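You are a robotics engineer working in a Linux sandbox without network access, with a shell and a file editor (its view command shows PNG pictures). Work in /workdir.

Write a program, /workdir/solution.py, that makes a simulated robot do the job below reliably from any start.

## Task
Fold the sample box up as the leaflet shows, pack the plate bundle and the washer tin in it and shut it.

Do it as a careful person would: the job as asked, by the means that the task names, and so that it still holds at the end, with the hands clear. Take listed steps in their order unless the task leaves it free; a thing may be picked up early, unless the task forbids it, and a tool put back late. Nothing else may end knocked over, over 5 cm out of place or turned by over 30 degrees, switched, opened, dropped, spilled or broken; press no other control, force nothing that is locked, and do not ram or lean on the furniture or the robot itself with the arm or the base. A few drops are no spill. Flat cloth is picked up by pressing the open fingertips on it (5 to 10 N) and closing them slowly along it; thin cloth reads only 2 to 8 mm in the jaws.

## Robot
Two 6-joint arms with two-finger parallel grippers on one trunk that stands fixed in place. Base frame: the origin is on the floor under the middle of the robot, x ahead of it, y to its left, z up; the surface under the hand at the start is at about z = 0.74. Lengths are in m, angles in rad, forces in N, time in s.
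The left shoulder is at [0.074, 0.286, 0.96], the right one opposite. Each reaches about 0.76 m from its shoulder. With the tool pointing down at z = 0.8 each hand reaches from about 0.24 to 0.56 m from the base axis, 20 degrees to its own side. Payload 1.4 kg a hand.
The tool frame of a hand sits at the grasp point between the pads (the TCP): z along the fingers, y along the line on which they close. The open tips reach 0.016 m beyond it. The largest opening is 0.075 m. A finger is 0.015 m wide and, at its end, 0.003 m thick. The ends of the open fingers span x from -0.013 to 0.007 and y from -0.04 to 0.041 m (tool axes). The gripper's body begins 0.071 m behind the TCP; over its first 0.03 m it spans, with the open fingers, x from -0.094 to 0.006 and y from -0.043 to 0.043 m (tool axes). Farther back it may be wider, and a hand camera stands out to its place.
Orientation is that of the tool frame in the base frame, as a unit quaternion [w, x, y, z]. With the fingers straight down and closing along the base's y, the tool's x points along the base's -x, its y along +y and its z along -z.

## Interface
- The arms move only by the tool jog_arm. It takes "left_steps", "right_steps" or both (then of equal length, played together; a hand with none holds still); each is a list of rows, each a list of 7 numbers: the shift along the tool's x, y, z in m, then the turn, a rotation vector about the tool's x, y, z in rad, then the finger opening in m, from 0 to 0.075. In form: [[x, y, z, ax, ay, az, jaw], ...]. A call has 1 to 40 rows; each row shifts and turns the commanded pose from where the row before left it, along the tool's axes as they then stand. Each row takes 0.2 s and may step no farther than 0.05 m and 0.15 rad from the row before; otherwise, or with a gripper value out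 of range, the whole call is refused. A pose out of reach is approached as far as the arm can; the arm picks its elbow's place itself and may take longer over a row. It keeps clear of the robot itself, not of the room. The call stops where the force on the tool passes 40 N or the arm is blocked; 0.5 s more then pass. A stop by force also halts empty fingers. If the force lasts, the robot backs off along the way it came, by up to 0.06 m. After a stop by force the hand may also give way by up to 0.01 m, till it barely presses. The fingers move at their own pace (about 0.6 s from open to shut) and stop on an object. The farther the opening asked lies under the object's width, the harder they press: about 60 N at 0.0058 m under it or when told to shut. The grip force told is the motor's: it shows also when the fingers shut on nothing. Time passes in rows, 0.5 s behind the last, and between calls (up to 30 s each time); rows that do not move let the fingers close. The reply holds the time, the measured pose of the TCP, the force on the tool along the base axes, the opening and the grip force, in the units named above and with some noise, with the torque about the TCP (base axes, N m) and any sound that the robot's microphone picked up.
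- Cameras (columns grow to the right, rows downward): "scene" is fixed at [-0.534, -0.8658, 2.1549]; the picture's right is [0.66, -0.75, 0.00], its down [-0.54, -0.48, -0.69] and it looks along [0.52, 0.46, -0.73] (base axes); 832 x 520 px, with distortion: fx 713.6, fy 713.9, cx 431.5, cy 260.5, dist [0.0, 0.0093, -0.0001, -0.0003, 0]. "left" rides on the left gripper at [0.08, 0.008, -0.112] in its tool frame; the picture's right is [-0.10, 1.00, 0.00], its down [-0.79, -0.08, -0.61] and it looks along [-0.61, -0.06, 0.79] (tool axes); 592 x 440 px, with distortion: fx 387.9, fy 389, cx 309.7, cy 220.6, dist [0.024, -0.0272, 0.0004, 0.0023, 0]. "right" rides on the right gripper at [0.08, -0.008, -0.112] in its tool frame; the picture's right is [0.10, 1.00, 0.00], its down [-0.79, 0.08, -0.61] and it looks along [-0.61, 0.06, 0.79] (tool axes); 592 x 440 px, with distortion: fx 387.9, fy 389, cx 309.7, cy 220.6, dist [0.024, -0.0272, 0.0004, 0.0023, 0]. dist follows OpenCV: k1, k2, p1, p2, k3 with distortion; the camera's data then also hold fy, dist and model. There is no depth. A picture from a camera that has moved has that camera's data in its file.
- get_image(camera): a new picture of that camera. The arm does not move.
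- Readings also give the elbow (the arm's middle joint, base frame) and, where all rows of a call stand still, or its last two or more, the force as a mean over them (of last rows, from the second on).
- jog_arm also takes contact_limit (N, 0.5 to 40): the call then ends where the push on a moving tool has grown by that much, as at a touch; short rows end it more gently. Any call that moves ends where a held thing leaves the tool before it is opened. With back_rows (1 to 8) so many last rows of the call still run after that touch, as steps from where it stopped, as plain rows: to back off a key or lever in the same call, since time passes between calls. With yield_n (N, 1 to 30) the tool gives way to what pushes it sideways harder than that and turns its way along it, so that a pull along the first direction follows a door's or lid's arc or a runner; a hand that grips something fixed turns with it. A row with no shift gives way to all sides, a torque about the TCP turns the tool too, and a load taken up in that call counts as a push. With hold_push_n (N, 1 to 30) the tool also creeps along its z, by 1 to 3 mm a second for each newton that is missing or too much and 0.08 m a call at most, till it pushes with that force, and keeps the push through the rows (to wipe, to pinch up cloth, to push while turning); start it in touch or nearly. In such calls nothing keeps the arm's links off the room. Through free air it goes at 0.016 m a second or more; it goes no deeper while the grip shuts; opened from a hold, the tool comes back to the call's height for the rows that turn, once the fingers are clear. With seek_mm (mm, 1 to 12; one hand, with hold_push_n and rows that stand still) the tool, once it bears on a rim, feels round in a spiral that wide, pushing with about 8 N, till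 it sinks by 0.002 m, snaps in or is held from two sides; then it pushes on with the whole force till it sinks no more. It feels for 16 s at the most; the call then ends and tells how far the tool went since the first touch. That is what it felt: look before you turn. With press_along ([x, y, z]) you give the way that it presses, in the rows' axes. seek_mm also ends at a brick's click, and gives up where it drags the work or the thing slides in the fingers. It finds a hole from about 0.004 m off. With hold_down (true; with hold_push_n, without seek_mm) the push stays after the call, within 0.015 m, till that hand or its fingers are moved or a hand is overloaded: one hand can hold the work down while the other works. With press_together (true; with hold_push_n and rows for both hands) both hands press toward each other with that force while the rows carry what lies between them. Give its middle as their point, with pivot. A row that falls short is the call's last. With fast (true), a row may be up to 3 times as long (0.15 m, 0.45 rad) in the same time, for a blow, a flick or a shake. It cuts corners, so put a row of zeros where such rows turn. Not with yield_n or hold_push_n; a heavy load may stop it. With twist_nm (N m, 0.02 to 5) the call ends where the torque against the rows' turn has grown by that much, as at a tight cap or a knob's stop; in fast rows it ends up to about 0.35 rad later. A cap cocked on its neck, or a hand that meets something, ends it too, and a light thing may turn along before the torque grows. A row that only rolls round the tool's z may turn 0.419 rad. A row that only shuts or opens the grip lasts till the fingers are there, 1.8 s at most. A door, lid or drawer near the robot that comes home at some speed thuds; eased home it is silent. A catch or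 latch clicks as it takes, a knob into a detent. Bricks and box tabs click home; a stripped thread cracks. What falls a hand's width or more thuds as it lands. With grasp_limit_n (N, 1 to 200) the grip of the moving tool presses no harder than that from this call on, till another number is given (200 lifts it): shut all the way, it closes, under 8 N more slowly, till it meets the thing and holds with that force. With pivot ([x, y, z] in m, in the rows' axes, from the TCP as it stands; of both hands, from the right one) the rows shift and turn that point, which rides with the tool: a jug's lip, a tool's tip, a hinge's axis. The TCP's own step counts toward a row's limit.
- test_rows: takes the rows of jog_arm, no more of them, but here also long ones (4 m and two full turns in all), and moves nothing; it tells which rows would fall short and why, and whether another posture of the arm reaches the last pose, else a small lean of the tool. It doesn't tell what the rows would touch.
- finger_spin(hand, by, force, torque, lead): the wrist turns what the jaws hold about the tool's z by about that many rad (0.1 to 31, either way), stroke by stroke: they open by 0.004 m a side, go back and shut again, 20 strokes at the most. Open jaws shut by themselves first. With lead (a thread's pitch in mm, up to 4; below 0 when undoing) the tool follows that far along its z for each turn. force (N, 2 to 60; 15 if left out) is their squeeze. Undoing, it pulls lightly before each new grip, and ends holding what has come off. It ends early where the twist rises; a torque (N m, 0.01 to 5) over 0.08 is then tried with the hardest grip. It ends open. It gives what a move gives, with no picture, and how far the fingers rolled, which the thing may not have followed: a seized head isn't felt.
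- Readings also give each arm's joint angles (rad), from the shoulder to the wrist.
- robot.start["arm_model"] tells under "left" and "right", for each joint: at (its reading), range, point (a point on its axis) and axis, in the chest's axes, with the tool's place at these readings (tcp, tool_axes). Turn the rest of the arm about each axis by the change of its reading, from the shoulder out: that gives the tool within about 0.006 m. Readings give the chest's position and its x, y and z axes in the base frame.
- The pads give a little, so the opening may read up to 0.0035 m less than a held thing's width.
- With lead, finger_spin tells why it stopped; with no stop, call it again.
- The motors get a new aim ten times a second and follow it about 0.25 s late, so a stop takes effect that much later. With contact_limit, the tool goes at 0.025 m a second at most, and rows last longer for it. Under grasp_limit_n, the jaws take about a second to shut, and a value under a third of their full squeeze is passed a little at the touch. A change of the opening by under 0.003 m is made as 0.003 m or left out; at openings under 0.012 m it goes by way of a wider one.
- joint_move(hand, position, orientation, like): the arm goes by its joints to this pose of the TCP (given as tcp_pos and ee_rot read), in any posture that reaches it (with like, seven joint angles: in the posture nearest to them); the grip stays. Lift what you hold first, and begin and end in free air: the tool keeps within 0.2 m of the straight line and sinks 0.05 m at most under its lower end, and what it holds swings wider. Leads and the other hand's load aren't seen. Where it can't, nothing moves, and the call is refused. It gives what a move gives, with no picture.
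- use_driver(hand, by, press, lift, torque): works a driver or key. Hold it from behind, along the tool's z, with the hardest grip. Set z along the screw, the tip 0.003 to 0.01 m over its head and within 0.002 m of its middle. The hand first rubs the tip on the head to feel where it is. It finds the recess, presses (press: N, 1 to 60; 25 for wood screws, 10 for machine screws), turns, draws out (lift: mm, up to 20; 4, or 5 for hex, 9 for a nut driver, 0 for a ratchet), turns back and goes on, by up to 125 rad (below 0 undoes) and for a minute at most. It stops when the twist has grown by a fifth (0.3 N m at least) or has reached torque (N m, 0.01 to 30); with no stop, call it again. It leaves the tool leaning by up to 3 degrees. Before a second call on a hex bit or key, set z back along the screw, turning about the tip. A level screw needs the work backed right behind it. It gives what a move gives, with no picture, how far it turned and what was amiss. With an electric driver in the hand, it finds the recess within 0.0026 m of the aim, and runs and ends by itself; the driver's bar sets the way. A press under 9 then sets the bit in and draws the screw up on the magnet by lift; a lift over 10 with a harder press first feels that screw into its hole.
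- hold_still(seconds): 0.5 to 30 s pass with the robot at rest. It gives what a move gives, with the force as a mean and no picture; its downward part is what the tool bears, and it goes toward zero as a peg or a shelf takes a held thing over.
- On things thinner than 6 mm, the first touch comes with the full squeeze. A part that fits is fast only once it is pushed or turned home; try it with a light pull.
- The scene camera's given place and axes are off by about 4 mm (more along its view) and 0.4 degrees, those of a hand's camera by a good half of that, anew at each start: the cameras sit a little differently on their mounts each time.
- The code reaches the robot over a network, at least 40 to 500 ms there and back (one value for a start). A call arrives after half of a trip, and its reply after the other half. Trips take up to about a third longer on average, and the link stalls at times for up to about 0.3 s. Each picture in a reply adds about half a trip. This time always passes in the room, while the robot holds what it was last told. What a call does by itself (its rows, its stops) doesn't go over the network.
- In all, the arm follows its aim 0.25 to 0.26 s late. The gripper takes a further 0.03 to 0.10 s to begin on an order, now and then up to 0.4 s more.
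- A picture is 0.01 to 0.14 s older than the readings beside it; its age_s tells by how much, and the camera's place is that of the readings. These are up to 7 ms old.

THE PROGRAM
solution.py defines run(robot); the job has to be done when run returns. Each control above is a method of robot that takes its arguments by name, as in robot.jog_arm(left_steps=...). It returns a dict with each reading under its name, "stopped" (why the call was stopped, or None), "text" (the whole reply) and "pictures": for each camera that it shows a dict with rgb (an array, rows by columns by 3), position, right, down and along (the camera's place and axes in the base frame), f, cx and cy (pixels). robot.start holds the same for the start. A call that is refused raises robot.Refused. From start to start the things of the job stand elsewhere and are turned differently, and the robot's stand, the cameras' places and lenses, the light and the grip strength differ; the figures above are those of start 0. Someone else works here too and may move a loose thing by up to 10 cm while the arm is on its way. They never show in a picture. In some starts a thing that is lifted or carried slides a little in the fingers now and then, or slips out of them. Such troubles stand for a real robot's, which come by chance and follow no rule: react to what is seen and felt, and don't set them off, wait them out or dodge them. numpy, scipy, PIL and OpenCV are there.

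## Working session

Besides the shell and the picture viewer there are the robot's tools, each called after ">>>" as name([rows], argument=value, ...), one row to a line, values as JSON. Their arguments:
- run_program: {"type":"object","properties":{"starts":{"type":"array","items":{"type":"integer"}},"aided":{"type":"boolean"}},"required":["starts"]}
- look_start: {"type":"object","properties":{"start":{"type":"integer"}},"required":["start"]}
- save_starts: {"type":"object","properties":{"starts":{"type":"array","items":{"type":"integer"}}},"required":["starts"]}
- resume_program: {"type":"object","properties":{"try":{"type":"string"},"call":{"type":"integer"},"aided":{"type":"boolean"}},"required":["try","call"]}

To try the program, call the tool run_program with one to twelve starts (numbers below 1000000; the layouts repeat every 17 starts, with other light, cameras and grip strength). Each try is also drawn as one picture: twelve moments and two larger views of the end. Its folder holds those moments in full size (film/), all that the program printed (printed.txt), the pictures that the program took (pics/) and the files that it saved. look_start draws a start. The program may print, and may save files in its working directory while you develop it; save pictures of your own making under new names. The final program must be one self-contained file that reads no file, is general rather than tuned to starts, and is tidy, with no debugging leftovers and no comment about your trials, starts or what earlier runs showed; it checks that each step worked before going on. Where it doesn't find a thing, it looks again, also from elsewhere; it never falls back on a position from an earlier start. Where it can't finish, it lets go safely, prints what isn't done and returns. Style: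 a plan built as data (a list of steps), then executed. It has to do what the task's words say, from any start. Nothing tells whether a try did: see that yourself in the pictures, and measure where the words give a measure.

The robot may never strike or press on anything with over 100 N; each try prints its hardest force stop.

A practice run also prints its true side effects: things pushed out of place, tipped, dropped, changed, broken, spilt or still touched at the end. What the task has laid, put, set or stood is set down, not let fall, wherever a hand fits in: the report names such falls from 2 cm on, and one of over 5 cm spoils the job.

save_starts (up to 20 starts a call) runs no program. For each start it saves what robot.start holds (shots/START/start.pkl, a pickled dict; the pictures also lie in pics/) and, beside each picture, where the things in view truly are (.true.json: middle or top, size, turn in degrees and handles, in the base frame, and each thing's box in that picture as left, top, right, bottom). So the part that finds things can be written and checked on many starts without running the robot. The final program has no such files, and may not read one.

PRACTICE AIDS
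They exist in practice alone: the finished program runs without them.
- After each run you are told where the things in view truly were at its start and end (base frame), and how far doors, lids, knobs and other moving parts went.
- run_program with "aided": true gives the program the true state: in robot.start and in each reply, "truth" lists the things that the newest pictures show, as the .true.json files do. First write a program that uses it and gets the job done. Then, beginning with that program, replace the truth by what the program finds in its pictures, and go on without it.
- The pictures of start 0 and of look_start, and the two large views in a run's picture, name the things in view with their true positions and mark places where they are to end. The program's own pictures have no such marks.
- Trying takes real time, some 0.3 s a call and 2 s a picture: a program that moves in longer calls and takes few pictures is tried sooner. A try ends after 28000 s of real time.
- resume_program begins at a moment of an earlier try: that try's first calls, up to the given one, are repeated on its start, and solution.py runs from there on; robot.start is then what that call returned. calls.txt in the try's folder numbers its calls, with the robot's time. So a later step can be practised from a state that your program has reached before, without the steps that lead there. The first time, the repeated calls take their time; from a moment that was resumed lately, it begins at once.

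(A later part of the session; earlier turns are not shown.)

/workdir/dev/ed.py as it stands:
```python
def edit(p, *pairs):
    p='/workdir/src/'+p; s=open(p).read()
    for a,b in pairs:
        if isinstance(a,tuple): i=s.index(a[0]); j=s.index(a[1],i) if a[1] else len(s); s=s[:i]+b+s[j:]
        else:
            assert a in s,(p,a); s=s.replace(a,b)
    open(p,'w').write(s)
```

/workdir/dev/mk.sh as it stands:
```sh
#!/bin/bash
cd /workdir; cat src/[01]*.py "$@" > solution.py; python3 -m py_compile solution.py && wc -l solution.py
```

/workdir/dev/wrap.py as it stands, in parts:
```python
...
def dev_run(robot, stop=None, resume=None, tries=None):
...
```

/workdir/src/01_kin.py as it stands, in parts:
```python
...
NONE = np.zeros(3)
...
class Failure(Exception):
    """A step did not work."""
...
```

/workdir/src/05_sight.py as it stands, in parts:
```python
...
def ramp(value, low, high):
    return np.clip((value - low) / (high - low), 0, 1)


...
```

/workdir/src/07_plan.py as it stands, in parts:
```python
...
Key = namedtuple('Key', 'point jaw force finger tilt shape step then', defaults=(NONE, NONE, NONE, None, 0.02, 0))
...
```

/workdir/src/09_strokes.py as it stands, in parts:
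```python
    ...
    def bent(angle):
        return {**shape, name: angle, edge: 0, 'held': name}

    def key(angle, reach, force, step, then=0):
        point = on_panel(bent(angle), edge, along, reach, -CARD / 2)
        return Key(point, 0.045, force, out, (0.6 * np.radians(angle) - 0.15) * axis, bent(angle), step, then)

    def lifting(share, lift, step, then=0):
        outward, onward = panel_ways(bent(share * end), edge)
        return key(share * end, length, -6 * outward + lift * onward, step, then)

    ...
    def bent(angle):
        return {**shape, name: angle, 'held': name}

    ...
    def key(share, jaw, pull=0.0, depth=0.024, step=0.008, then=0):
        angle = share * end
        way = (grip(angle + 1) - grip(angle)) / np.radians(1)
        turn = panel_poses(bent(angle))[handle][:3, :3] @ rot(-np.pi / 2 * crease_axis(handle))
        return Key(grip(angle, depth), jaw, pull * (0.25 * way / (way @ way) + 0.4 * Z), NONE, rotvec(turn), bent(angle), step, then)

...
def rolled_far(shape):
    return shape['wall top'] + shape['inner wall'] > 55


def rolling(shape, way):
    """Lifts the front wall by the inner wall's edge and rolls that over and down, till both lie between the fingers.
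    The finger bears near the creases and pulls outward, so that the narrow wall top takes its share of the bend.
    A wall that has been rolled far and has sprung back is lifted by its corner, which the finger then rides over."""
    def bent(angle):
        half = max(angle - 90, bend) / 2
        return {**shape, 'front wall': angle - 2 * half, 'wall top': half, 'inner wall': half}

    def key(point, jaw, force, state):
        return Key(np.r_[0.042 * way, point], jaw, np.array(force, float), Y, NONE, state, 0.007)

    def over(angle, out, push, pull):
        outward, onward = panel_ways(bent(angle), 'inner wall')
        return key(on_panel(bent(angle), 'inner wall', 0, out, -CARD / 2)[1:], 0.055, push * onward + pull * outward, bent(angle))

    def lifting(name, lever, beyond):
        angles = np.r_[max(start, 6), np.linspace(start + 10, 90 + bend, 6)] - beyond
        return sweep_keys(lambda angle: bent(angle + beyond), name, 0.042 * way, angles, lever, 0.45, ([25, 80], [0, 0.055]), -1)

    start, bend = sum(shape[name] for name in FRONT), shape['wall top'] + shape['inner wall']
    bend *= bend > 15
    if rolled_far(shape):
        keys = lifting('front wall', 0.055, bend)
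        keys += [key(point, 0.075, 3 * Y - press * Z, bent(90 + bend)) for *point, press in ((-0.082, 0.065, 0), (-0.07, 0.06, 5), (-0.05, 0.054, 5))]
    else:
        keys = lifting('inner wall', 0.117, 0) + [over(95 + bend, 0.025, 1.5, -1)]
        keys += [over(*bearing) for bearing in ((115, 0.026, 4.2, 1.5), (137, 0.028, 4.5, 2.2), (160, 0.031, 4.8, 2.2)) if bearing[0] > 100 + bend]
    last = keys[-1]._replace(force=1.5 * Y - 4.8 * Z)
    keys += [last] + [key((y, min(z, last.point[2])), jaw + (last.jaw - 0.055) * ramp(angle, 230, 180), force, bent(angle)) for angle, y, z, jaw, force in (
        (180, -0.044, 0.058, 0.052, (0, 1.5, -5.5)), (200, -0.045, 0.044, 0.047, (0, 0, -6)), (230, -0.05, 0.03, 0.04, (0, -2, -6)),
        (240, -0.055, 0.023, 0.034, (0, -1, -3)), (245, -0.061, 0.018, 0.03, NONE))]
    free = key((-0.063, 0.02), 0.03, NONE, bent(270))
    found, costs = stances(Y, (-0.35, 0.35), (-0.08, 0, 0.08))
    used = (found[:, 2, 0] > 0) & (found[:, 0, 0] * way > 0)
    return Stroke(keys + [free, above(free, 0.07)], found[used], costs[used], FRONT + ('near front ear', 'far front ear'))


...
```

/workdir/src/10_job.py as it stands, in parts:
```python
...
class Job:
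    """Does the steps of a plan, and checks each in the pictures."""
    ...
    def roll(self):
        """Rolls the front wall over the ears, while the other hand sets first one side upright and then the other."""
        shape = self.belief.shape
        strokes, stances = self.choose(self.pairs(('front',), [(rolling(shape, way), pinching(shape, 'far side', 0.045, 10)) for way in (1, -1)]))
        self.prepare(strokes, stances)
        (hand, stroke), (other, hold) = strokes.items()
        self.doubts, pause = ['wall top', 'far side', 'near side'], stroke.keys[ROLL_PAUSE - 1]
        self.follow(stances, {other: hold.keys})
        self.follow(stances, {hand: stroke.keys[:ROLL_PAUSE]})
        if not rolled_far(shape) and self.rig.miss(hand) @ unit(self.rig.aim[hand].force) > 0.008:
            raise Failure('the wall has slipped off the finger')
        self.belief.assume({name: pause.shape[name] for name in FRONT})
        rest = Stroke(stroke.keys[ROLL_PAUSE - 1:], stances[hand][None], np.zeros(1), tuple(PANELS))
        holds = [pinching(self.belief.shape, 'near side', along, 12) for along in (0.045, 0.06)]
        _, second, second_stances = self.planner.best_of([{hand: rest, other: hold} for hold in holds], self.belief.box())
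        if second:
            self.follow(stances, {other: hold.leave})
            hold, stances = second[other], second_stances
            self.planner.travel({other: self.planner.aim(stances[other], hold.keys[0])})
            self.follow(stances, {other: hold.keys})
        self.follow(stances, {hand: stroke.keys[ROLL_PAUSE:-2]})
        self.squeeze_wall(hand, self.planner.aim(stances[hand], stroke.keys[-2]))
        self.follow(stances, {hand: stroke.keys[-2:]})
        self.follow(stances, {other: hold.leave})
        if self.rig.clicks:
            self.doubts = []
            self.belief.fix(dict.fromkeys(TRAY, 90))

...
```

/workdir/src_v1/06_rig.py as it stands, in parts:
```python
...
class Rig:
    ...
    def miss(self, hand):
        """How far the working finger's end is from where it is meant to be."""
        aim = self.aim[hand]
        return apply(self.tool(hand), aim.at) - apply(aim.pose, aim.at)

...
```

```bash
cd /workdir; d=runs/138_start221; grep -v "plan cost\|fit #" $d/log.txt | cut -c1-150 | sed 's/^ *//' ; grep "plan cost" $d/log.txt | cut -c1-150 | head -1; cat > dev/x.py <<'EOF'
_follow = Job.follow
ONCE = [1]
def follow(self, stances, ways):
    if ONCE and len(next(iter(ways.values()))) > 12:
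        ONCE.pop(); _follow(self, stances, {h: w[:-2] for h, w in ways.items()}); raise Failure('broken off')
    _follow(self, stances, ways)
Job.follow = follow
def run(robot):
    dev_run(robot, stop='press its tabs home', resume='/workdir/runs/126_start221/state0147.pkl')
EOF
dev/mk.sh dev/wrap.py dev/x.py
```

```text
=== #169 0s roll the front wall over attempt 0
#173 r aim [-86.5  45.   36.1] miss [-0.4 -0.7 -0.4] F [-2.7 -1.4 11.3] w2.1
#174 l aim [ 42.  -50.   56.7] miss [  4.4 -32.8   1.2] F [ 1.  -8.1  6.1] w73.8
#175 r aim [-86.5  45.  101.1] miss [ 0.5 -1.3 -2.1] F [ 0.   0.6 -0.8] w40.2
#177 r aim [86.5 45.  35.6] miss [-3.8 -1.6  1.3] F [ 0.7  1.4 12.5] w2.1
#178 l aim [ 42.  -61.   20.7] miss [-6.5 -4.  -2.4] F [ 2.1 -0.7  1. ] w29.7
#179 l grip 0 -> 0.0
#180 l grip 20 -> 20.1
#181 l aim [ 42.  -63.   92.7] miss [ 0.1 -2.9 -1.3] F [-1.4  0.8 -0.7] w30.0
#182 r aim [ 86.5  45.  100.6] miss [-0.3  0.7 -0.6] F [-0.8  0.3 -1.9] w39.9
#186 511s cpu4  base [415.2  57.8 180.9] err None tilt None
fw 42 wt 45 iw 47 ns 85 nw 12 nfe 89 nbe 87 fs 84 ffe 87 fbe 83
=== #186 511s roll the front wall over attempt 1
#190 r aim [-86.5  45.   35.9] miss [ 0.3 -2.3 -3.6] F [ 3.8  0.9 10.1] w2.1
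#191 l aim [ 42.  -50.   56.7] miss [  0.6 -30.5   4.3] F [-3.7 -8.   8.7] w74.4
#192 r aim [-86.5  45.  100.9] miss [ 2.3 -1.   0.5] F [-2.4  0.   0. ] w40.2
#194 r aim [86.5 45.  35.4] miss [-3.8 -0.2 -0.4] F [ 0.6  1.2 12.9] w2.1
#195 l aim [ 42.  -61.   20.7] miss [-10.   -5.8   8.4] F [-3.  -1.8  5.6] w29.4
#196 l grip 0 -> 0.0
#197 l grip 20 -> 19.8
#198 l aim [ 42.  -63.   92.7] miss [-3.  -6.7 -1.1] F [-0.2 -0.8 -0.7] w30.0
#199 r aim [ 86.5  45.  100.4] miss [-0.1 -0.   1. ] F [-1.5 -0.9 -0.1] w40.2
#206 564s cpu17  base [418.2  30.8 181.8] err None tilt None
fw 46 wt 59 iw 37 ns 84 nw 12 nfe 89 nbe 86 fs 85 ffe 87 fbe 83
=== #206 564s roll the front wall over attempt 2
#211 l aim [  4.7 -97.7  73.8] miss [-1.7 -1.4 -2.6] F [-0.1  0.6 -0.4] w49.8
#211 r aim [  9.2 172.3  73.8] miss [ 0.8 -1.2  0.3] F [-1.2  0.4 -0.3] w50.1
#215 596s cpu19  base [410.3  70.8 181.3] err None tilt None
fw 46 wt 56 iw 38 ns 85 nw 12 nfe 91 nbe 86 fs 86 ffe 88 fbe 83
#220 l aim [   3.4 -102.3   73.8] miss [-1.5 -1.3 -1.4] F [ 0.4 -0.3 -0.2] w49.8
#220 r aim [  9.6 167.7  73.8] miss [-0.5  0.3  0.4] F [ 0.2 -0.1 -0.6] w50.1
#224 618s cpu21  base [406.6 114.8 180.7] err None tilt None
fw 45 wt 55 iw 39 ns 84 nw 12 nfe 91 nbe 85 fs 86 ffe 87 fbe 83
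#229 r aim [-86.5  45.   35.9] miss [-1.7 -1.  -1. ] F [-1.9 -1.5 11.6] w2.1
#230 l aim [ 42.  -50.   56.7] miss [  2.9 -30.    3.6] F [ 2.  -8.8  9.3] w73.8
#231 r aim [-86.5  45.  100.9] miss [ 0.1  0.2 -2.6] F [-0.1 -0.2  0.3] w39.9
#233 r aim [86.5 60.  35.4] miss [-5.2 -2.2  0.3] F [ 1.7  2.8 11.6] w2.1
#234 l aim [ 42.  -61.   20.7] miss [-8.6 -7.4 -2.3] F [-2.2 -1.6  0.7] w29.7
#235 l grip 0 -> 0.0
#236 l grip 20 -> 19.8
#237 l aim [ 42.  -63.   92.7] miss [ 0.5 -4.1 -0.1] F [-0.1  0.3 -1.1] w30.0
#238 r aim [ 86.5  60.  100.4] miss [-3.1 -0.5 -0.8] F [ 0.3 -0.2 -0.9] w39.9
#242 665s cpu24  base [412.3  44.4 180.2] err None tilt None
fw 43 wt 46 iw 47 ns 85 nw 12 nfe 91 nbe 85 fs 85 ffe 87 fbe 83
=== #242 665s roll the front wall over attempt 2
#246 l aim [   7.2 -128.6   73. ] miss [-0.7 -2.7 -0.8] F [-0.5  0.3 -0.9] w49.8
#246 r aim [ 7.8 91.4 73.2] miss [-0.2 -1.2 -0.9] F [ 0.3 -0.  -0.4] w50.1
#250 688s cpu27  base [403.5 109.7 179.7] err None tilt None
fw 43 wt 46 iw 48 ns 85 nw 12 nfe 90 nbe 85 fs 85 ffe 87 fbe 83
#255 l aim [ -1.5 -63.3  73.8] miss [-0.2 -3.4 -0.7] F [ 0.6  0.8 -2. ] w49.8
#255 r aim [ -3.4 206.8  73. ] miss [-0.5 -0.9 -0.7] F [ 0.3  0.1 -0.8] w50.1
#259 710s cpu29  base [407.1 121.1 180.1] err None tilt None
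fw 43 wt 45 iw 49 ns 85 nw 12 nfe 91 nbe 85 fs 85 ffe 87 fbe 83
#264 r aim [-86.5  45.   36.1] miss [-0.5 -1.9 -3. ] F [-0.3  0.8  9.2] w2.1
#265 l aim [ 42.  -50.   56.7] miss [  2.6 -29.4   4. ] F [ 0.2 -7.   6.9] w74.4
#266 r aim [-86.5  45.  101.1] miss [-0.2 -1.8 -1.6] F [ 2.9  1.9 -1.2] w39.9
#268 r aim [86.5 45.  35.8] miss [-3.1 -2.7 -0.7] F [-0.3  1.3 14.1] w2.1
#269 l aim [ 42.  -61.   20.7] miss [-8.1 -6.8 -2.1] F [-0.6 -1.8  1.7] w29.4
#270 l grip 0 -> 0.0
#271 l grip 20 -> 19.8
#272 l aim [ 42.  -63.   92.7] miss [ 1.2 -4.1 -2.6] F [-0.5  0.4 -0.7] w30.0
#273 r aim [ 86.5  45.  100.8] miss [-2.  -0.6 -1.2] F [ 0.5  0.8 -1. ] w39.9
#283 770s cpu43  base [409.1  50.2 179.5] err None tilt None
fw 44 wt 46 iw 48 ns 85 nw 12 nfe 91 nbe 85 fs 85 ffe 87 fbe 83
=== #283 770s roll the front wall over attempt 2
#287 r aim [-86.5  45.   35.9] miss [-0.8 -2.2 -2.1] F [-2.2 -1.3 10.3] w2.1
#288 l aim [ 42.  -50.   56.7] miss [  3.6 -31.2   0.2] F [-0.1 -8.2  5.8] w74.1
#289 r aim [-86.5  45.  100.9] miss [-1.5 -0.9 -2. ] F [ 1.   0.6 -1. ] w40.2
#291 r aim [86.5 45.  35.4] miss [-8.2 -3.3  1.4] F [-0.5  1.8 15.7] w2.1
#292 l aim [ 42.  -61.   20.7] miss [ -6.3 -26.1   8.6] F [-3.4 -5.2  6.2] w28.5
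#293 l grip 0 -> 0.0
#294 l grip 20 -> 19.8
#295 l aim [ 42.  -63.   92.7] miss [-0.  -6.2 -3.8] F [-1.3 -0.6 -1.3] w29.7
#296 r aim [ 86.5  45.  100.4] miss [-1.8  0.5 -1.5] F [-0.4 -0.4 -0.2] w39.9
#299 818s cpu46  base [417.4   3.  180.9] err None tilt None
fw 49 wt 46 iw 48 ns 85 nw 13 nfe 90 nbe 85 fs 85 ffe 87 fbe 82
END roll the front wall over 824s
    plan cost 1.1 option 0 of 2 {'l': ([0.34, 0.0, -0.94], [0.94, 0.0, 0.34]), 'r': ([0.0, -0.64, -0.76], [0.0, 0.76, -0.64])} at [410.6 133.5] 0.2s
2497 solution.py
```

>>> resume_program(try="126_start221", call=147)

```text
start 221: the program ran to its end; ended at 503 s after 34 calls; force stops 0; side effects: none; picture: runs/139_start221/film.png
truly, at the start (base frame, m): sample box middle [0.324, 0.105, 0.741], turned -174.0 degrees; plate bundle middle [0.347, -0.306, 0.748], turned -33.0 degrees; sample box inside top [0.325, 0.103, 0.743], turned -174.0 degrees; washer tin middle [0.473, -0.294, 0.748], turned -116.0 degrees; sample box right back ear middle [0.223, -0.015, 0.741], turned to 0.0 degrees (shut 90.0, open 0.0); sample box right side middle [0.211, 0.092, 0.741], turned to -0.0 degrees (shut 90.0, open 0.0); sample box back wall middle [0.337, -0.003, 0.741], turned to -0.0 degrees (shut 90.0, open 0.0); sample box right lid wing middle [0.246, -0.122, 0.741], turned to 0.0 degrees (shut 90.0, open 0.0); sample box lid middle [0.348, -0.107, 0.741], turned to 0.0 degrees (shut 90.0, open 0.0); sample box right front ear middle [0.199, 0.199, 0.741], turned to -0.0 degrees (shut 90.0, open 0.0); sample box front wall middle [0.312, 0.214, 0.741], turned to -0.0 degrees (shut 90.0, open 0.0); sample box left back ear middle [0.45, 0.011, 0.741], turned to 0.0 degrees (shut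 90.0, open 0.0); sample box left side middle [0.438, 0.118, 0.741], turned to -0.0 degrees (shut 90.0, open 0.0); sample box wall top middle [0.309, 0.244, 0.741], turned to -0.0 degrees (shut 90.0, open 0.0); sample box left lid wing middle [0.451, -0.099, 0.741], turned to 0.0 degrees (shut 90.0, open 0.0); sample box inner wall middle [0.305, 0.275, 0.741], turned to 0.0 degrees (shut 90.0, open 0.0)
truly, at the end (base frame, m): sample box middle [0.39, 0.071, 0.741], turned -178.0 degrees; plate bundle middle [0.347, -0.306, 0.748], turned -33.0 degrees; sample box inside top [0.39, 0.069, 0.743], turned -178.0 degrees; washer tin middle [0.473, -0.294, 0.748], turned -116.0 degrees; folded work shirt middle [0.39, 0.546, 0.769], turned -89.0 degrees; folded work shirt middle [0.407, 0.551, 0.749], turned -91.0 degrees; sample box lid flap middle [0.402, -0.242, 0.742], turned to 0.1 degrees (shut 90.0, open 0.0); sample box wall top middle [0.387, 0.149, 0.797], turned to 89.7 degrees (shut 90.0, open 0.0); sample box right front ear middle [0.33, 0.147, 0.769], turned to 89.6 degrees (shut 90.0, open 0.0); sample box front wall middle [0.387, 0.152, 0.769], turned to 89.5 degrees (shut 90.0, open 0.0); sample box right lid wing middle [0.296, -0.15, 0.746], turned to 11.7 degrees (shut 90.0, open 0.0); sample box inner wall middle [0.387, 0.145, 0.769], turned to 89.6 degrees (shut 90.0, open 0.0); sample box lid middle [0.398, -0.143, 0.741], turned to -0.0 degrees (shut 90.0, open 0.0)
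truly, parts that move: sample box right back ear turns from 90 (shut) to 0 (open) degrees: 0 at the start, 0 to 87.6 on the way, 87.3 at the end; sample box right side turns from 90 (shut) to 0 (open) degrees: -0 at the start, -0 to 90 on the way, 89.8 at the end; sample box back wall turns from 90 (shut) to 0 (open) degrees: -0 at the start, -0.2 to 0.3 on the way, -0 at the end; sample box right lid wing turns from 90 (shut) to 0 (open) degrees: 0 at the start, 0 to 11.8 on the way, 11.7 at the end; sample box lid turns from 90 (shut) to 0 (open) degrees: 0 at the start, -0.1 to 0.1 on the way, -0 at the end; sample box right front ear turns from 90 (shut) to 0 (open) degrees: -0 at the start, -0 to 97.1 on the way, 89.6 at the end; sample box front wall turns from 90 (shut) to 0 (open) degrees: -0 at the start, -0 to 90.8 on the way, 89.5 at the end; sample box left back ear turns from 90 (shut) to 0 (open) degrees: 0 at the start, 0 to 84.3 on the way, 84 at the end
END None
```

```bash
cd /workdir; d=runs/139_start221; grep -v "plan cost\|fit #" $d/log.txt | cut -c1-150 | sed 's/^ *//' ; grep "plan cost" $d/log.txt | cut -c1-150 | head -3
```

```text
=== #147 0s roll the front wall over attempt 0
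#151 r aim [-86.5  45.   36.1] miss [-0.2  0.6  0.2] F [-1.  -0.7 11.9] w2.1
#152 l aim [  42.  -207.8    2.2] miss [3.4 0.6 2.2] F [2.5 0.6 4.7] w0.0
#153 l aim [ 42.  -59.5  87.8] miss [ 1.8  6.  -0. ] F [ 2.5 -4.8  2.3] w55.5
roll the front wall over: broken off
#156 r grip 27 -> 27.0
#157 r aim [-84.4  62.7  58.3] miss [ 2.1 -0.8 -1.7] F [-2.5 -2.3 -0.2] w27.0
#158 r aim [-84.4  76.1  85.1] miss [ 1.5  0.2 -2.9] F [-1.3 -1.  -0.3] w27.0
#159 r aim [-84.4  89.6 111.9] miss [ 0.4 -0.8 -2.8] F [ 0.5 -0.   0.3] w27.0
#162 446s cpu5  base [400.9  67.  181.3] err None tilt None
fw 51 wt 15 iw 2 ns 78 nw 11 nfe 88 nbe 88 fs 84 ffe 86 fbe 85
=== #162 446s roll the front wall over attempt 1
#166 r aim [-86.5  45.   35.9] miss [-0.7  0.9 -2.5] F [ 2.8  0.9 10.2] w2.1
#167 l aim [ 42.  -49.2  76.8] miss [-0.8 -4.4  4.6] F [ 1.8 -2.6  4.5] w55.8
#168 r aim [-86.5  45.  100.9] miss [ 0.6  1.1 -1.3] F [ 0.9  0.2 -0.9] w39.9
#170 r aim [86.5 45.  35.8] miss [-1.5  1.9 -1.1] F [ 1.3  2.2 13.6] w2.1
#171 l aim [ 42.  -61.   20.7] miss [-2.9  9.6  4.2] F [0.3 1.7 2.1] w30.3
#172 l grip 0 -> 8.7
#173 l grip 0 -> 9.3
** #174 heard: click, click
#174 l aim [-76.9 -87.6  56. ] miss [3.3 4.9 5.7] F [-0.9 -1.8 29.7] w9.6
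#175 l grip 20 -> 19.8
#176 l aim [ 42.  -63.   92.7] miss [-1.1 -1.8  0.2] F [ 0.6 -0.2 -0.5] w28.5
#177 r aim [ 86.5  45.  100.8] miss [0.1 1.3 0.8] F [ 0.6 -0.3  0.3] w39.9
#180 497s cpu6  base [399.8  64.8 181.3] err None tilt None
nw 12 nbe 87 fbe 84
END None 503s
    plan cost 2.8 option 0 of 2 {'l': ([0.34, -0.03, -0.94], [0.94, -0.08, 0.34]), 'r': ([0.0, -0.64, -0.76], [0.0, 0.76, -0.64])} at [404.2 121.5] 0.
    plan cost 3.4 option 0 of 2 {'l': ([0.34, 0.03, -0.94], [0.94, 0.08, 0.34]), 'r': ([0.0, -0.56, -0.83], [0.0, 0.83, -0.56])} at [400.9  67. ] 0.2s
    plan cost 1.3 option 0 of 2 {'l': ([0.34, 0.03, -0.94], [0.94, 0.08, 0.34]), 'r': ([0.0, -0.48, -0.88], [0.0, 0.88, -0.48])} at [401.1  66.9] 0.1s
```

```bash
cd /workdir/dev; cat > /tmp/e.py <<'EOF'
from ed import edit
edit('09_strokes.py', ("""        keys += [key(point, 0.075, 3 * Y - press * Z, bent(90 + bend)) for *point, press in ((-0.082, 0.065, 0), (-0.07, 0.06, 5), (-0.05, 0.054, 5))]
""", """        keys += [key(point, 0.075, force, bent(90 + bend)) for *point, force in (
            (-0.085, 0.076, (0, 2, 2)), (-0.093, 0.074, NONE), (-0.088, 0.063, (0, 3, -4)), (-0.052, 0.054, (0, 3, -5)))]
"""), ("which the finger then rides over", "which the finger then climbs over"))
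edit('10_job.py', ("""        if not rolled_far(shape) and self""", """        if np.linalg.norm(self.rig.miss(hand)) > 0.022:
            raise Failure('the finger is caught on the wall')
        if not rolled_far(shape) and self"""))
EOF
PYTHONPATH=$PYTHONPATH:. python3 /tmp/e.py; cd ..; cat > dev/x.py <<'EOF'
def run(robot):
    dev_run(robot, stop='press its tabs home', resume='/workdir/runs/126_start221/state0169.pkl', tries=2)
EOF
dev/mk.sh dev/wrap.py dev/x.py
```

```text
2493 solution.py
```

>>> resume_program(try="126_start221", call=169)

```text
start 221: the program ran to its end; ended at 580 s after 40 calls; force stops 0; side effects: none; picture: runs/140_start221/film.png
truly, at the start (base frame, m): sample box middle [0.324, 0.105, 0.741], turned -174.0 degrees; plate bundle middle [0.347, -0.306, 0.748], turned -33.0 degrees; sample box inside top [0.325, 0.103, 0.743], turned -174.0 degrees; washer tin middle [0.473, -0.294, 0.748], turned -116.0 degrees; sample box right back ear middle [0.223, -0.015, 0.741], turned to 0.0 degrees (shut 90.0, open 0.0); sample box right side middle [0.211, 0.092, 0.741], turned to -0.0 degrees (shut 90.0, open 0.0); sample box back wall middle [0.337, -0.003, 0.741], turned to -0.0 degrees (shut 90.0, open 0.0); sample box right lid wing middle [0.246, -0.122, 0.741], turned to 0.0 degrees (shut 90.0, open 0.0); sample box lid middle [0.348, -0.107, 0.741], turned to 0.0 degrees (shut 90.0, open 0.0); sample box right front ear middle [0.199, 0.199, 0.741], turned to -0.0 degrees (shut 90.0, open 0.0); sample box front wall middle [0.312, 0.214, 0.741], turned to -0.0 degrees (shut 90.0, open 0.0); sample box left back ear middle [0.45, 0.011, 0.741], turned to 0.0 degrees (shut 90.0, open 0.0); sample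 box left side middle [0.438, 0.118, 0.741], turned to -0.0 degrees (shut 90.0, open 0.0); sample box wall top middle [0.309, 0.244, 0.741], turned to -0.0 degrees (shut 90.0, open 0.0); sample box left lid wing middle [0.451, -0.099, 0.741], turned to 0.0 degrees (shut 90.0, open 0.0); sample box inner wall middle [0.305, 0.275, 0.741], turned to 0.0 degrees (shut 90.0, open 0.0)
truly, at the end (base frame, m): sample box middle [0.394, 0.136, 0.741], turned -177.0 degrees; plate bundle middle [0.347, -0.306, 0.748], turned -33.0 degrees; sample box inside top [0.394, 0.134, 0.743], turned -177.0 degrees; washer tin middle [0.473, -0.294, 0.748], turned -116.0 degrees; folded work shirt middle [0.39, 0.546, 0.769], turned -89.0 degrees; folded work shirt middle [0.407, 0.551, 0.749], turned -91.0 degrees; sample box wall top middle [0.39, 0.215, 0.797], turned to 88.3 degrees (shut 90.0, open 0.0); sample box front wall middle [0.39, 0.218, 0.769], turned to 89.5 degrees (shut 90.0, open 0.0); sample box inner wall middle [0.39, 0.211, 0.77], turned to 91.0 degrees (shut 90.0, open 0.0); sample box lid flap middle [0.409, -0.176, 0.742], turned to 0.1 degrees (shut 90.0, open 0.0); sample box right side middle [0.307, 0.132, 0.769], turned to 90.3 degrees (shut 90.0, open 0.0)
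truly, parts that move: sample box right back ear turns from 90 (shut) to 0 (open) degrees: 0 at the start, 0 to 87.4 on the way, 87.3 at the end; sample box right side turns from 90 (shut) to 0 (open) degrees: -0 at the start, -0 to 92 on the way, 90.3 at the end; sample box back wall turns from 90 (shut) to 0 (open) degrees: -0 at the start, -0.1 to 0.2 on the way, 0 at the end; sample box right lid wing turns from 90 (shut) to 0 (open) degrees: 0 at the start, 0 to 11.7 on the way, 11.6 at the end; sample box lid turns from 90 (shut) to 0 (open) degrees: 0 at the start, -0.2 to 0 on the way, -0 at the end; sample box right front ear turns from 90 (shut) to 0 (open) degrees: -0 at the start, -0 to 122.3 on the way, 89.6 at the end; sample box front wall turns from 90 (shut) to 0 (open) degrees: -0 at the start, -0 to 90.5 on the way, 89.5 at the end; sample box left back ear turns from 90 (shut) to 0 (open) degrees: 0 at the start, 0 to 83.9 on the way, 83.8 at the end
END None
```

```bash
cd /workdir; d=runs/140_start221; grep -v "plan cost\|fit #" $d/log.txt | cut -c1-150 | sed 's/^ *//' ; sed -i 's/state0169/state0204/' dev/x.py;  dev/mk.sh dev/wrap.py dev/x.py
```

```text
=== #169 0s roll the front wall over attempt 0
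#173 r aim [-86.5  45.   36.1] miss [-0.1 -1.7  1.6] F [ 2.6  4.  10.9] w2.1
#174 l aim [ 42.  -52.   56.7] miss [-3.1  3.1  1. ] F [ 0.2 -1.5  6.9] w74.4
#175 r aim [-86.5  45.  101.1] miss [ 2.1  0.7 -0.4] F [0.4 0.2 0.1] w39.9
#177 r aim [86.5 45.  35.6] miss [ 0.4 -0.9 -0.7] F [-1.2  0.1 13. ] w2.1
#178 l aim [ 42.  -61.   20.7] miss [-1.8  2.7 39.4] F [-3.9 -1.3 17.4] w33.9
#179 l grip 0 -> 21.9
#180 l grip 26 -> 25.5
#181 l aim [ 42.  -63.   30.7] miss [-1.2  5.5 30.9] F [-2.7 -0.  11.3] w25.8
#182 l grip 0 -> 0.0
#183 l grip 20 -> 20.1
#184 l aim [ 42.  -63.   92.7] miss [ 0.1 -4.9 -0.2] F [ 2.4 -0.7 -1.3] w29.7
#185 r aim [ 86.5  45.  100.6] miss [ 0.1 -0.2 -1.2] F [ 0.4  1.2 -0.8] w39.9
#189 523s cpu4  base [407.5 131.3 181.3] err None tilt None
fw 32 wt 86 iw 89 ns 85 nw 12 nfe 90 nbe 87 fs 85 ffe 87 fbe 84
=== #189 523s roll the front wall over attempt 1
#193 r aim [-86.5  45.   36.1] miss [-1.5 -1.1 -0.6] F [-2.2 -0.9 10.8] w2.1
#194 l aim [  42.  -137.     2.7] miss [ 2.2 -0.8  5.3] F [-1.3 -0.4  3.7] w7.2
#195 l aim [ 42.  -52.   60.7] miss [-2.   3.6 -2.7] F [ 1.1 -0.5  3.6] w74.7
#196 r aim [-86.5  45.  101.1] miss [ 1.2 -0.1 -2.7] F [ 1.  -0.2 -0.3] w39.9
#198 r aim [86.5 60.  35.4] miss [ 0.2 -0.4 -0.4] F [ 0.3  3.3 12.6] w2.1
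#199 l aim [ 42.  -61.   20.7] miss [-5.   7.3 -2.3] F [1.2 2.5 0.9] w30.3
#200 l grip 0 -> 8.4
#201 l grip 0 -> 9.0
#202 l aim [-76.9 -87.6  56. ] miss [1.6 2.7 8. ] F [-0.2  0.4 28.2] w9.0
** #203 heard: click, click
#203 l grip 20 -> 20.1
#204 l aim [ 42.  -63.   92.7] miss [-0.  -3.3 -0.8] F [-0.5  0.5 -0.3] w28.8
#205 r aim [ 86.5  60.  100.4] miss [ 0.9  1.5 -0.8] F [ 0.6  0.3 -1.2] w40.2
#208 575s cpu5  base [405.  130.7 181.8] err None tilt None
nw 12 nbe 86 fbe 83
END None 580s
2493 solution.py
```

>>> resume_program(try="126_start221", call=204)

```text
start 221: the program ran to its end; ended at 697 s after 51 calls; force stops 0; side effects: none; picture: runs/141_start221/film.png
truly, at the start (base frame, m): sample box middle [0.324, 0.105, 0.741], turned -174.0 degrees; plate bundle middle [0.347, -0.306, 0.748], turned -33.0 degrees; sample box inside top [0.325, 0.103, 0.743], turned -174.0 degrees; washer tin middle [0.473, -0.294, 0.748], turned -116.0 degrees; sample box right back ear middle [0.223, -0.015, 0.741], turned to 0.0 degrees (shut 90.0, open 0.0); sample box right side middle [0.211, 0.092, 0.741], turned to -0.0 degrees (shut 90.0, open 0.0); sample box back wall middle [0.337, -0.003, 0.741], turned to -0.0 degrees (shut 90.0, open 0.0); sample box right lid wing middle [0.246, -0.122, 0.741], turned to 0.0 degrees (shut 90.0, open 0.0); sample box lid middle [0.348, -0.107, 0.741], turned to 0.0 degrees (shut 90.0, open 0.0); sample box right front ear middle [0.199, 0.199, 0.741], turned to -0.0 degrees (shut 90.0, open 0.0); sample box front wall middle [0.312, 0.214, 0.741], turned to -0.0 degrees (shut 90.0, open 0.0); sample box left back ear middle [0.45, 0.011, 0.741], turned to 0.0 degrees (shut 90.0, open 0.0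); sample box left side middle [0.438, 0.118, 0.741], turned to -0.0 degrees (shut 90.0, open 0.0); sample box wall top middle [0.309, 0.244, 0.741], turned to -0.0 degrees (shut 90.0, open 0.0); sample box left lid wing middle [0.451, -0.099, 0.741], turned to 0.0 degrees (shut 90.0, open 0.0); sample box inner wall middle [0.305, 0.275, 0.741], turned to 0.0 degrees (shut 90.0, open 0.0)
truly, at the end (base frame, m): sample box middle [0.376, 0.112, 0.741], turned -175.0 degrees; plate bundle middle [0.347, -0.306, 0.748], turned -33.0 degrees; sample box inside top [0.376, 0.11, 0.743], turned -175.0 degrees; washer tin middle [0.473, -0.294, 0.748], turned -116.0 degrees; folded work shirt middle [0.39, 0.546, 0.769], turned -89.0 degrees; folded work shirt middle [0.407, 0.551, 0.749], turned -91.0 degrees; sample box inner wall middle [0.367, 0.23, 0.781], turned to 80.3 degrees (shut 90.0, open 0.0); sample box wall top middle [0.365, 0.248, 0.76], turned to 40.1 degrees (shut 90.0, open 0.0); sample box front wall middle [0.368, 0.219, 0.749], turned to 16.1 degrees (shut 90.0, open 0.0); sample box right front ear middle [0.311, 0.185, 0.771], turned to 89.5 degrees (shut 90.0, open 0.0); sample box left front ear middle [0.43, 0.196, 0.772], turned to 86.9 degrees (shut 90.0, open 0.0); sample box lid flap middle [0.401, -0.2, 0.742], turned to 0.3 degrees (shut 90.0, open 0.0)
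truly, parts that move: sample box right back ear turns from 90 (shut) to 0 (open) degrees: 0 at the start, 0 to 87.3 on the way, 87.1 at the end; sample box right side turns from 90 (shut) to 0 (open) degrees: -0 at the start, -0 to 90.6 on the way, 85 at the end; sample box back wall turns from 90 (shut) to 0 (open) degrees: -0 at the start, -0 to 0.4 on the way, 0 at the end; sample box right lid wing turns from 90 (shut) to 0 (open) degrees: 0 at the start, 0 to 11.7 on the way, 11.6 at the end; sample box lid turns from 90 (shut) to 0 (open) degrees: 0 at the start, -0.1 to 0.2 on the way, -0.1 at the end; sample box right front ear turns from 90 (shut) to 0 (open) degrees: -0 at the start, -0 to 89.5 on the way, 89.5 at the end; sample box front wall turns from 90 (shut) to 0 (open) degrees: -0 at the start, -0.2 to 57 on the way, 16.1 at the end; sample box left back ear turns from 90 (shut) to 0 (open) degrees: 0 at the start, 0 to 83.8 on the way, 83.6 at the end
END roll the front wall over
```

```bash
cd /workdir; d=runs/141_start221; grep -v "plan cost\|fit #" $d/log.txt | cut -c1-150 | sed 's/^ *//'
```

```text
=== #204 0s roll the front wall over attempt 0
#209 r aim [-86.5  45.   35.9] miss [-0.  -0.8 -0.6] F [-1.4 -2.2 12.2] w2.1
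#210 l aim [  42.  -144.4    2.7] miss [ 2.2 -0.2  1.1] F [-0.3 -1.5  4.5] w0.0
#211 l aim [ 42.  -52.   57.8] miss [-13.3   2.8 -13.7] F [-2.2 -1.4 -0.7] w75.0
#212 r aim [-86.5  45.  100.9] miss [-0.1  0.8 -1.3] F [ 1.2 -0.4 -1.2] w39.9
#214 r aim [86.5 45.  35.6] miss [ 0.7 -0.5  0.3] F [ 0.4  0.4 11.3] w2.1
#215 l aim [ 42.  -61.   20.7] miss [-11.4 -22.5   8.9] F [ 1.3 -2.2 11.1] w41.7
#216 l grip 0 -> 41.4
#217 l grip 45 -> 46.8
#218 l aim [ 42.  -63.   30.7] miss [ -7.9 -17.4  -5.3] F [ 0.9 -1.9  1. ] w46.5
#219 l grip 0 -> 42.9
#220 l grip 47 -> 46.8
#221 l aim [ 42.  -63.   37.7] miss [ -5.4 -10.1  -3.3] F [-1.3 -0.  -1.6] w47.4
#222 l grip 0 -> 42.9
#223 l grip 47 -> 47.1
#224 l aim [ 42.  -63.   44.7] miss [-2.4 -9.6 -5.5] F [-0.7 -0.3 -0.6] w47.1
!! #225 stopped in row 3 (left hand): the held thing left the tool; the commanded pose is now the measured o
#229 l grip 20 -> 18.9
#230 l aim [ 42.  -63.   92.7] miss [-0.5 -7.3 -1. ] F [-0.9 -0.2 -0.6] w29.7
#231 r aim [ 86.5  45.  100.6] miss [-0.1  1.  -0.2] F [-0.5 -0.5 -1.2] w39.9
#237 637s cpu9  base [386.  113.8 184.4] err None tilt None
fw 47 wt 47 iw 29 bw 2 lid -2 ns 86 nw 12 nfe 89 nbe 86 fs 85 ffe 88 fbe 83
=== #237 637s roll the front wall over attempt 1
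#242 r aim [-86.5  45.   36.1] miss [-0.9  0.3 -3.2] F [ 2.3  1.3 10.6] w2.1
#243 l aim [ 42.  -52.   56.7] miss [-12.9   2.4 -12.4] F [-0.7  0.1  0.5] w75.0
#244 r aim [-86.5  45.  101.1] miss [-0.1  1.6 -1.6] F [ 2.  -0.2 -0.1] w39.9
#246 r aim [86.5 45.  36.1] miss [-2.6 -0.   0. ] F [ 1.  -0.4 14.4] w2.1
#247 l aim [ 42.  -61.   20.7] miss [ -7.3 -22.5  14.8] F [-1.9 -3.1  9. ] w33.3
#248 l grip 0 -> 2.1
#249 l grip 20 -> 19.5
#250 l aim [ 42.  -63.   92.7] miss [-1.3 -2.7 -1.3] F [ 0.5 -0.6 -0.1] w29.7
#251 r aim [ 86.5  45.  101.1] miss [1.1 2.2 1.1] F [-0.4  0.1 -1. ] w39.9
#254 688s cpu14  base [384.9 107.7 183.7] err None tilt None
fw 16 wt 59 iw 60 ns 86 nw 12 nfe 90 nbe 86 fs 84 ffe 88 fbe 83
END roll the front wall over 696s
```

```bash
cd /workdir/dev; cat > /tmp/e.py <<'EOF'
from ed import edit
s = open('/workdir/src/09_strokes.py').read()
old = s[s.index('    if rolled_far(shape):'):s.index("        (180, -0.044, 0.058, 0.052")]
new = '''    if rolled_far(shape):
        keys = [low._replace(point=low.point - np.clip(low.point[2], 0, 0.007) * Z) for low in lifting('front wall', 0.08, bend)]
        keys += [key(point, 0.075, force, bent(90 + bend), 0.3 * X) for *point, force in (
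            (-0.085, 0.076, (0, 2, 2)), (-0.093, 0.074, NONE), (-0.088, 0.063, (0, 3, -4)), (-0.052, 0.056, (0, 3, -5)))]
    else:
        keys = lifting('inner wall', 0.117, 0) + [over(95 + bend, 0.025, 1.5, -1)]
        keys += [over(*bearing) for bearing in ((115, 0.026, 4.2, 1.5), (137, 0.028, 4.5, 2.2), (160, 0.031, 4.8, 2.2)) if bearing[0] > 100 + bend]
    last = keys[-1]._replace(force=1.5 * Y - 4.8 * Z)
    keys += [last] + [key((y, min(z, last.point[2])), jaw, force, bent(angle), last.tilt * ramp(angle, 230, 180)) for angle, y, z, jaw, force in (
'''
edit('09_strokes.py', (old, new), ("""    def key(point, jaw, force, state):
        return Key(np.r_[0.042 * way, point], jaw, np.array(force, float), Y, NONE, state, 0.007)""", """    def key(point, jaw, force, state, tilt=NONE):
        return Key(np.r_[0.042 * way, point], jaw, np.array(force, float), Y, tilt, state, 0.007)"""))
EOF
PYTHONPATH=$PYTHONPATH:. python3 /tmp/e.py; cd ..; dev/mk.sh dev/wrap.py dev/x.py
```

```text
2493 solution.py
```

>>> resume_program(try="126_start221", call=204)

```text
start 221: the program ran to its end; ended at 746 s after 73 calls; force stops 0; side effects: none; picture: runs/142_start221/film.png
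truly, at the start (base frame, m): sample box middle [0.324, 0.105, 0.741], turned -174.0 degrees; plate bundle middle [0.347, -0.306, 0.748], turned -33.0 degrees; sample box inside top [0.325, 0.103, 0.743], turned -174.0 degrees; washer tin middle [0.473, -0.294, 0.748], turned -116.0 degrees; sample box right back ear middle [0.223, -0.015, 0.741], turned to 0.0 degrees (shut 90.0, open 0.0); sample box right side middle [0.211, 0.092, 0.741], turned to -0.0 degrees (shut 90.0, open 0.0); sample box back wall middle [0.337, -0.003, 0.741], turned to -0.0 degrees (shut 90.0, open 0.0); sample box right lid wing middle [0.246, -0.122, 0.741], turned to 0.0 degrees (shut 90.0, open 0.0); sample box lid middle [0.348, -0.107, 0.741], turned to 0.0 degrees (shut 90.0, open 0.0); sample box right front ear middle [0.199, 0.199, 0.741], turned to -0.0 degrees (shut 90.0, open 0.0); sample box front wall middle [0.312, 0.214, 0.741], turned to -0.0 degrees (shut 90.0, open 0.0); sample box left back ear middle [0.45, 0.011, 0.741], turned to 0.0 degrees (shut 90.0, open 0.0); sample box left side middle [0.438, 0.118, 0.741], turned to -0.0 degrees (shut 90.0, open 0.0); sample box wall top middle [0.309, 0.244, 0.741], turned to -0.0 degrees (shut 90.0, open 0.0); sample box left lid wing middle [0.451, -0.099, 0.741], turned to 0.0 degrees (shut 90.0, open 0.0); sample box inner wall middle [0.305, 0.275, 0.741], turned to 0.0 degrees (shut 90.0, open 0.0)
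truly, at the end (base frame, m): sample box middle [0.377, 0.118, 0.742], turned -175.0 degrees; plate bundle middle [0.347, -0.306, 0.748], turned -33.0 degrees; sample box inside top [0.377, 0.117, 0.743], turned -175.0 degrees; washer tin middle [0.473, -0.294, 0.748], turned -116.0 degrees; folded work shirt middle [0.39, 0.546, 0.769], turned -89.0 degrees; folded work shirt middle [0.407, 0.551, 0.749], turned -91.0 degrees; sample box inner wall middle [0.366, 0.227, 0.802], turned to 79.4 degrees (shut 90.0, open 0.0); sample box wall top middle [0.365, 0.244, 0.779], turned to 14.7 degrees (shut 90.0, open 0.0); sample box front wall middle [0.367, 0.221, 0.759], turned to 39.6 degrees (shut 90.0, open 0.0); sample box right front ear middle [0.31, 0.192, 0.771], turned to 87.2 degrees (shut 90.0, open 0.0); sample box left front ear middle [0.429, 0.203, 0.772], turned to 86.8 degrees (shut 90.0, open 0.0); sample box lid flap middle [0.406, -0.193, 0.742], turned to 0.3 degrees (shut 90.0, open 0.0); sample box right side middle [0.288, 0.11, 0.769], turned to 85.0 degrees (shut 90.0, open 0.0)
truly, parts that move: sample box right back ear turns from 90 (shut) to 0 (open) degrees: 0 at the start, 0 to 87.3 on the way, 87.2 at the end; sample box right side turns from 90 (shut) to 0 (open) degrees: -0 at the start, -0 to 90.2 on the way, 85 at the end; sample box back wall turns from 90 (shut) to 0 (open) degrees: -0 at the start, -0.1 to 0.5 on the way, -0 at the end; sample box right lid wing turns from 90 (shut) to 0 (open) degrees: 0 at the start, 0 to 11.7 on the way, 11.5 at the end; sample box lid turns from 90 (shut) to 0 (open) degrees: 0 at the start, -0.1 to 0.2 on the way, 0 at the end; sample box right front ear turns from 90 (shut) to 0 (open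) degrees: -0 at the start, -0 to 89.5 on the way, 87.2 at the end; sample box front wall turns from 90 (shut) to 0 (open) degrees: -0 at the start, -0 to 60.5 on the way, 39.6 at the end; sample box left back ear turns from 90 (shut) to 0 (open) degrees: 0 at the start, 0 to 83.8 on the way, 83.7 at the end
END roll the front wall over
```

```bash
cd /workdir; d=runs/142_start221; grep -v "plan cost\|fit #" $d/log.txt | cut -c1-150 | sed 's/^ *//' ; grep "plan cost" $d/log.txt | cut -c1-150 | head -2; sed -i 's/state0204/state0169/' dev/x.py;  dev/mk.sh dev/wrap.py dev/x.py
```

```text
=== #204 0s roll the front wall over attempt 0
#209 r aim [-86.5  45.   35.9] miss [ 0.5 -2.3  1.2] F [-0.2  0.5 10.4] w2.1
#210 l aim [  42.  -144.4    2.7] miss [4.  0.  1.2] F [ 1.3 -1.1  4.1] w0.0
#211 l aim [ 42. -52.  60.] miss [-10.7  -0.5 -14.8] F [-1.1  0.3 -1.4] w75.0
#212 r aim [-86.5  45.  100.9] miss [-0.5  1.1 -0.9] F [ 3.   0.9 -0.7] w39.9
#214 r aim [86.5 45.  35.6] miss [-0.1 -3.   2.3] F [-1.9 -0.3 12.9] w2.1
#215 l aim [ 42.  -61.   20.7] miss [ -8.3 -23.    0.8] F [ 1.9 -2.7  2.6] w45.6
#216 l grip 0 -> 45.6
#217 l grip 50 -> 50.1
#218 l aim [ 42.  -63.   30.7] miss [ -6.7 -11.5  -5.6] F [-0.5 -1.7  1.6] w50.1
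#219 l grip 0 -> 45.0
#220 l grip 49 -> 49.2
#221 l aim [ 42.  -63.   37.7] miss [ -5.8 -10.3  -5.4] F [-0.2 -0.7 -0.8] w49.2
#222 l grip 0 -> 42.6
#223 l grip 47 -> 47.1
#224 l aim [ 42.  -63.   44.7] miss [-3.4 -8.9 -4.7] F [-0.8 -0.1 -0.7] w46.8
!! #225 stopped in row 1 (left hand): the held thing left the tool; the commanded pose is now the measured o
#229 l grip 20 -> 20.4
#230 l aim [ 42.  -63.   92.7] miss [-2.  -8.1 -0.5] F [-0.8 -0.3 -0.6] w31.2
#231 r aim [ 86.5  45.  100.6] miss [-0.3  0.8 -0.3] F [ 0.5  0.4 -0.4] w39.9
#240 644s cpu18  base [384.8 115.  184.6] err None tilt None
fw 40 wt 49 iw 32 bw 2 lid -2 ns 86 nw 12 nfe 88 nbe 86 fs 85 ffe 88 fbe 83
=== #240 644s roll the front wall over attempt 1
#245 r aim [-86.5  45.   36.1] miss [-0.2 -1.  -0.5] F [-1.4 -0.8 10.7] w2.1
#246 l aim [  42.  -132.2    2.7] miss [0.7 0.5 8.1] F [ 0.5 -1.   6.3] w15.0
#247 l aim [ 42.  -52.   62.8] miss [-10.4   0.5 -14.1] F [ 1.2 -0.7  0.5] w75.0
#248 r aim [-86.5  45.  101.1] miss [ 1.4 -0.1 -2. ] F [ 0.2 -0.8  0.3] w39.9
#250 r aim [86.5 45.  36.1] miss [ 0.5  0.6 -1.8] F [ 0.6  0.1 11.1] w2.1
#251 l aim [ 42.  -61.   20.7] miss [ -9.2 -25.1  -1.7] F [-0.2 -3.4  3.9] w46.8
#252 l grip 0 -> 46.8
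#253 l grip 51 -> 51.3
#254 l aim [ 42.  -63.   30.7] miss [-5.7 -8.7 -5.8] F [ 0.5 -0.1 -0.2] w51.6
#255 l grip 0 -> 47.7
#256 l grip 52 -> 51.9
#257 l aim [ 42.  -63.   37.7] miss [-1.4 -8.2 -2.6] F [ 0.4 -0.3  0.1] w51.9
#258 l grip 0 -> 45.0
#259 l grip 49 -> 49.2
#260 l aim [ 42.  -63.   44.7] miss [-2.  -6.6 -1.8] F [-1.3 -0.6 -1.5] w49.2
!! #261 stopped in row 2 (left hand): the held thing left the tool; the commanded pose is now the measured o
#265 l grip 20 -> 20.7
#266 l aim [ 42.  -63.   92.7] miss [-2.  -8.2 -1.7] F [-1.7  0.1  0.1] w30.0
#267 r aim [ 86.5  45.  101.1] miss [-2.3  0.4 -0.4] F [-0.5 -1.6 -0.7] w39.9
#276 732s cpu37  base [384.7 114.5 184.7] err None tilt None
fw 24 wt 85 iw 90 bw 2 lid -2 ns 86 nw 13 nfe 89 nbe 85 fs 84 ffe 89 fbe 83
END roll the front wall over 746s
    plan cost 2.0 option 0 of 2 {'l': ([0.34, 0.03, -0.94], [0.94, 0.08, 0.34]), 'r': ([0.0, -0.56, -0.83], [0.0, 0.83, -0.56])} at [383.3 118.4] 0.2s
    plan cost 0.1 option 0 of 2 {'l': ([0.34, 0.03, -0.94], [0.94, 0.08, 0.34]), 'r': ([0.0, -0.39, -0.92], [0.0, 0.92, -0.39])} at [383.3 119. ] 0.1s
2493 solution.py
```

>>> resume_program(try="126_start221", call=169)

```text
start 221: the program ran to its end; ended at 522 s after 19 calls; force stops 0; side effects: none; picture: runs/143_start221/film.png
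truly, at the start (base frame, m): sample box middle [0.324, 0.105, 0.741], turned -174.0 degrees; plate bundle middle [0.347, -0.306, 0.748], turned -33.0 degrees; sample box inside top [0.325, 0.103, 0.743], turned -174.0 degrees; washer tin middle [0.473, -0.294, 0.748], turned -116.0 degrees; sample box right back ear middle [0.223, -0.015, 0.741], turned to 0.0 degrees (shut 90.0, open 0.0); sample box right side middle [0.211, 0.092, 0.741], turned to -0.0 degrees (shut 90.0, open 0.0); sample box back wall middle [0.337, -0.003, 0.741], turned to -0.0 degrees (shut 90.0, open 0.0); sample box right lid wing middle [0.246, -0.122, 0.741], turned to 0.0 degrees (shut 90.0, open 0.0); sample box lid middle [0.348, -0.107, 0.741], turned to 0.0 degrees (shut 90.0, open 0.0); sample box right front ear middle [0.199, 0.199, 0.741], turned to -0.0 degrees (shut 90.0, open 0.0); sample box front wall middle [0.312, 0.214, 0.741], turned to -0.0 degrees (shut 90.0, open 0.0); sample box left back ear middle [0.45, 0.011, 0.741], turned to 0.0 degrees (shut 90.0, open 0.0); sample box left side middle [0.438, 0.118, 0.741], turned to -0.0 degrees (shut 90.0, open 0.0); sample box wall top middle [0.309, 0.244, 0.741], turned to -0.0 degrees (shut 90.0, open 0.0); sample box left lid wing middle [0.451, -0.099, 0.741], turned to 0.0 degrees (shut 90.0, open 0.0); sample box inner wall middle [0.305, 0.275, 0.741], turned to 0.0 degrees (shut 90.0, open 0.0)
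truly, at the end (base frame, m): sample box middle [0.397, 0.139, 0.741], turned -177.0 degrees; plate bundle middle [0.347, -0.306, 0.748], turned -33.0 degrees; sample box inside top [0.397, 0.137, 0.743], turned -177.0 degrees; washer tin middle [0.473, -0.294, 0.748], turned -116.0 degrees; folded work shirt middle [0.39, 0.546, 0.769], turned -89.0 degrees; folded work shirt middle [0.407, 0.551, 0.749], turned -91.0 degrees; sample box wall top middle [0.393, 0.218, 0.797], turned to 89.9 degrees (shut 90.0, open 0.0); sample box front wall middle [0.393, 0.221, 0.769], turned to 89.5 degrees (shut 90.0, open 0.0); sample box inner wall middle [0.393, 0.214, 0.769], turned to 89.4 degrees (shut 90.0, open 0.0); sample box lid flap middle [0.414, -0.173, 0.742], turned to 0.1 degrees (shut 90.0, open 0.0); sample box right side middle [0.311, 0.135, 0.769], turned to 89.9 degrees (shut 90.0, open 0.0); sample box left side middle [0.484, 0.144, 0.769], turned to 89.5 degrees (shut 90.0, open 0.0)
truly, parts that move: sample box right back ear turns from 90 (shut) to 0 (open) degrees: 0 at the start, 0 to 87.4 on the way, 87.4 at the end; sample box right side turns from 90 (shut) to 0 (open) degrees: -0 at the start, -0 to 92 on the way, 89.9 at the end; sample box back wall turns from 90 (shut) to 0 (open) degrees: -0 at the start, -0.1 to 0.2 on the way, -0 at the end; sample box right lid wing turns from 90 (shut) to 0 (open) degrees: 0 at the start, 0 to 11.7 on the way, 11.7 at the end; sample box lid turns from 90 (shut) to 0 (open) degrees: 0 at the start, -0.2 to 0 on the way, -0 at the end; sample box right front ear turns from 90 (shut) to 0 (open) degrees: -0 at the start, -0 to 120.5 on the way, 89.6 at the end; sample box front wall turns from 90 (shut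) to 0 (open) degrees: -0 at the start, -0 to 90.5 on the way, 89.5 at the end; sample box left back ear turns from 90 (shut) to 0 (open) degrees: 0 at the start, 0 to 83.9 on the way, 83.9 at the end
END None
```

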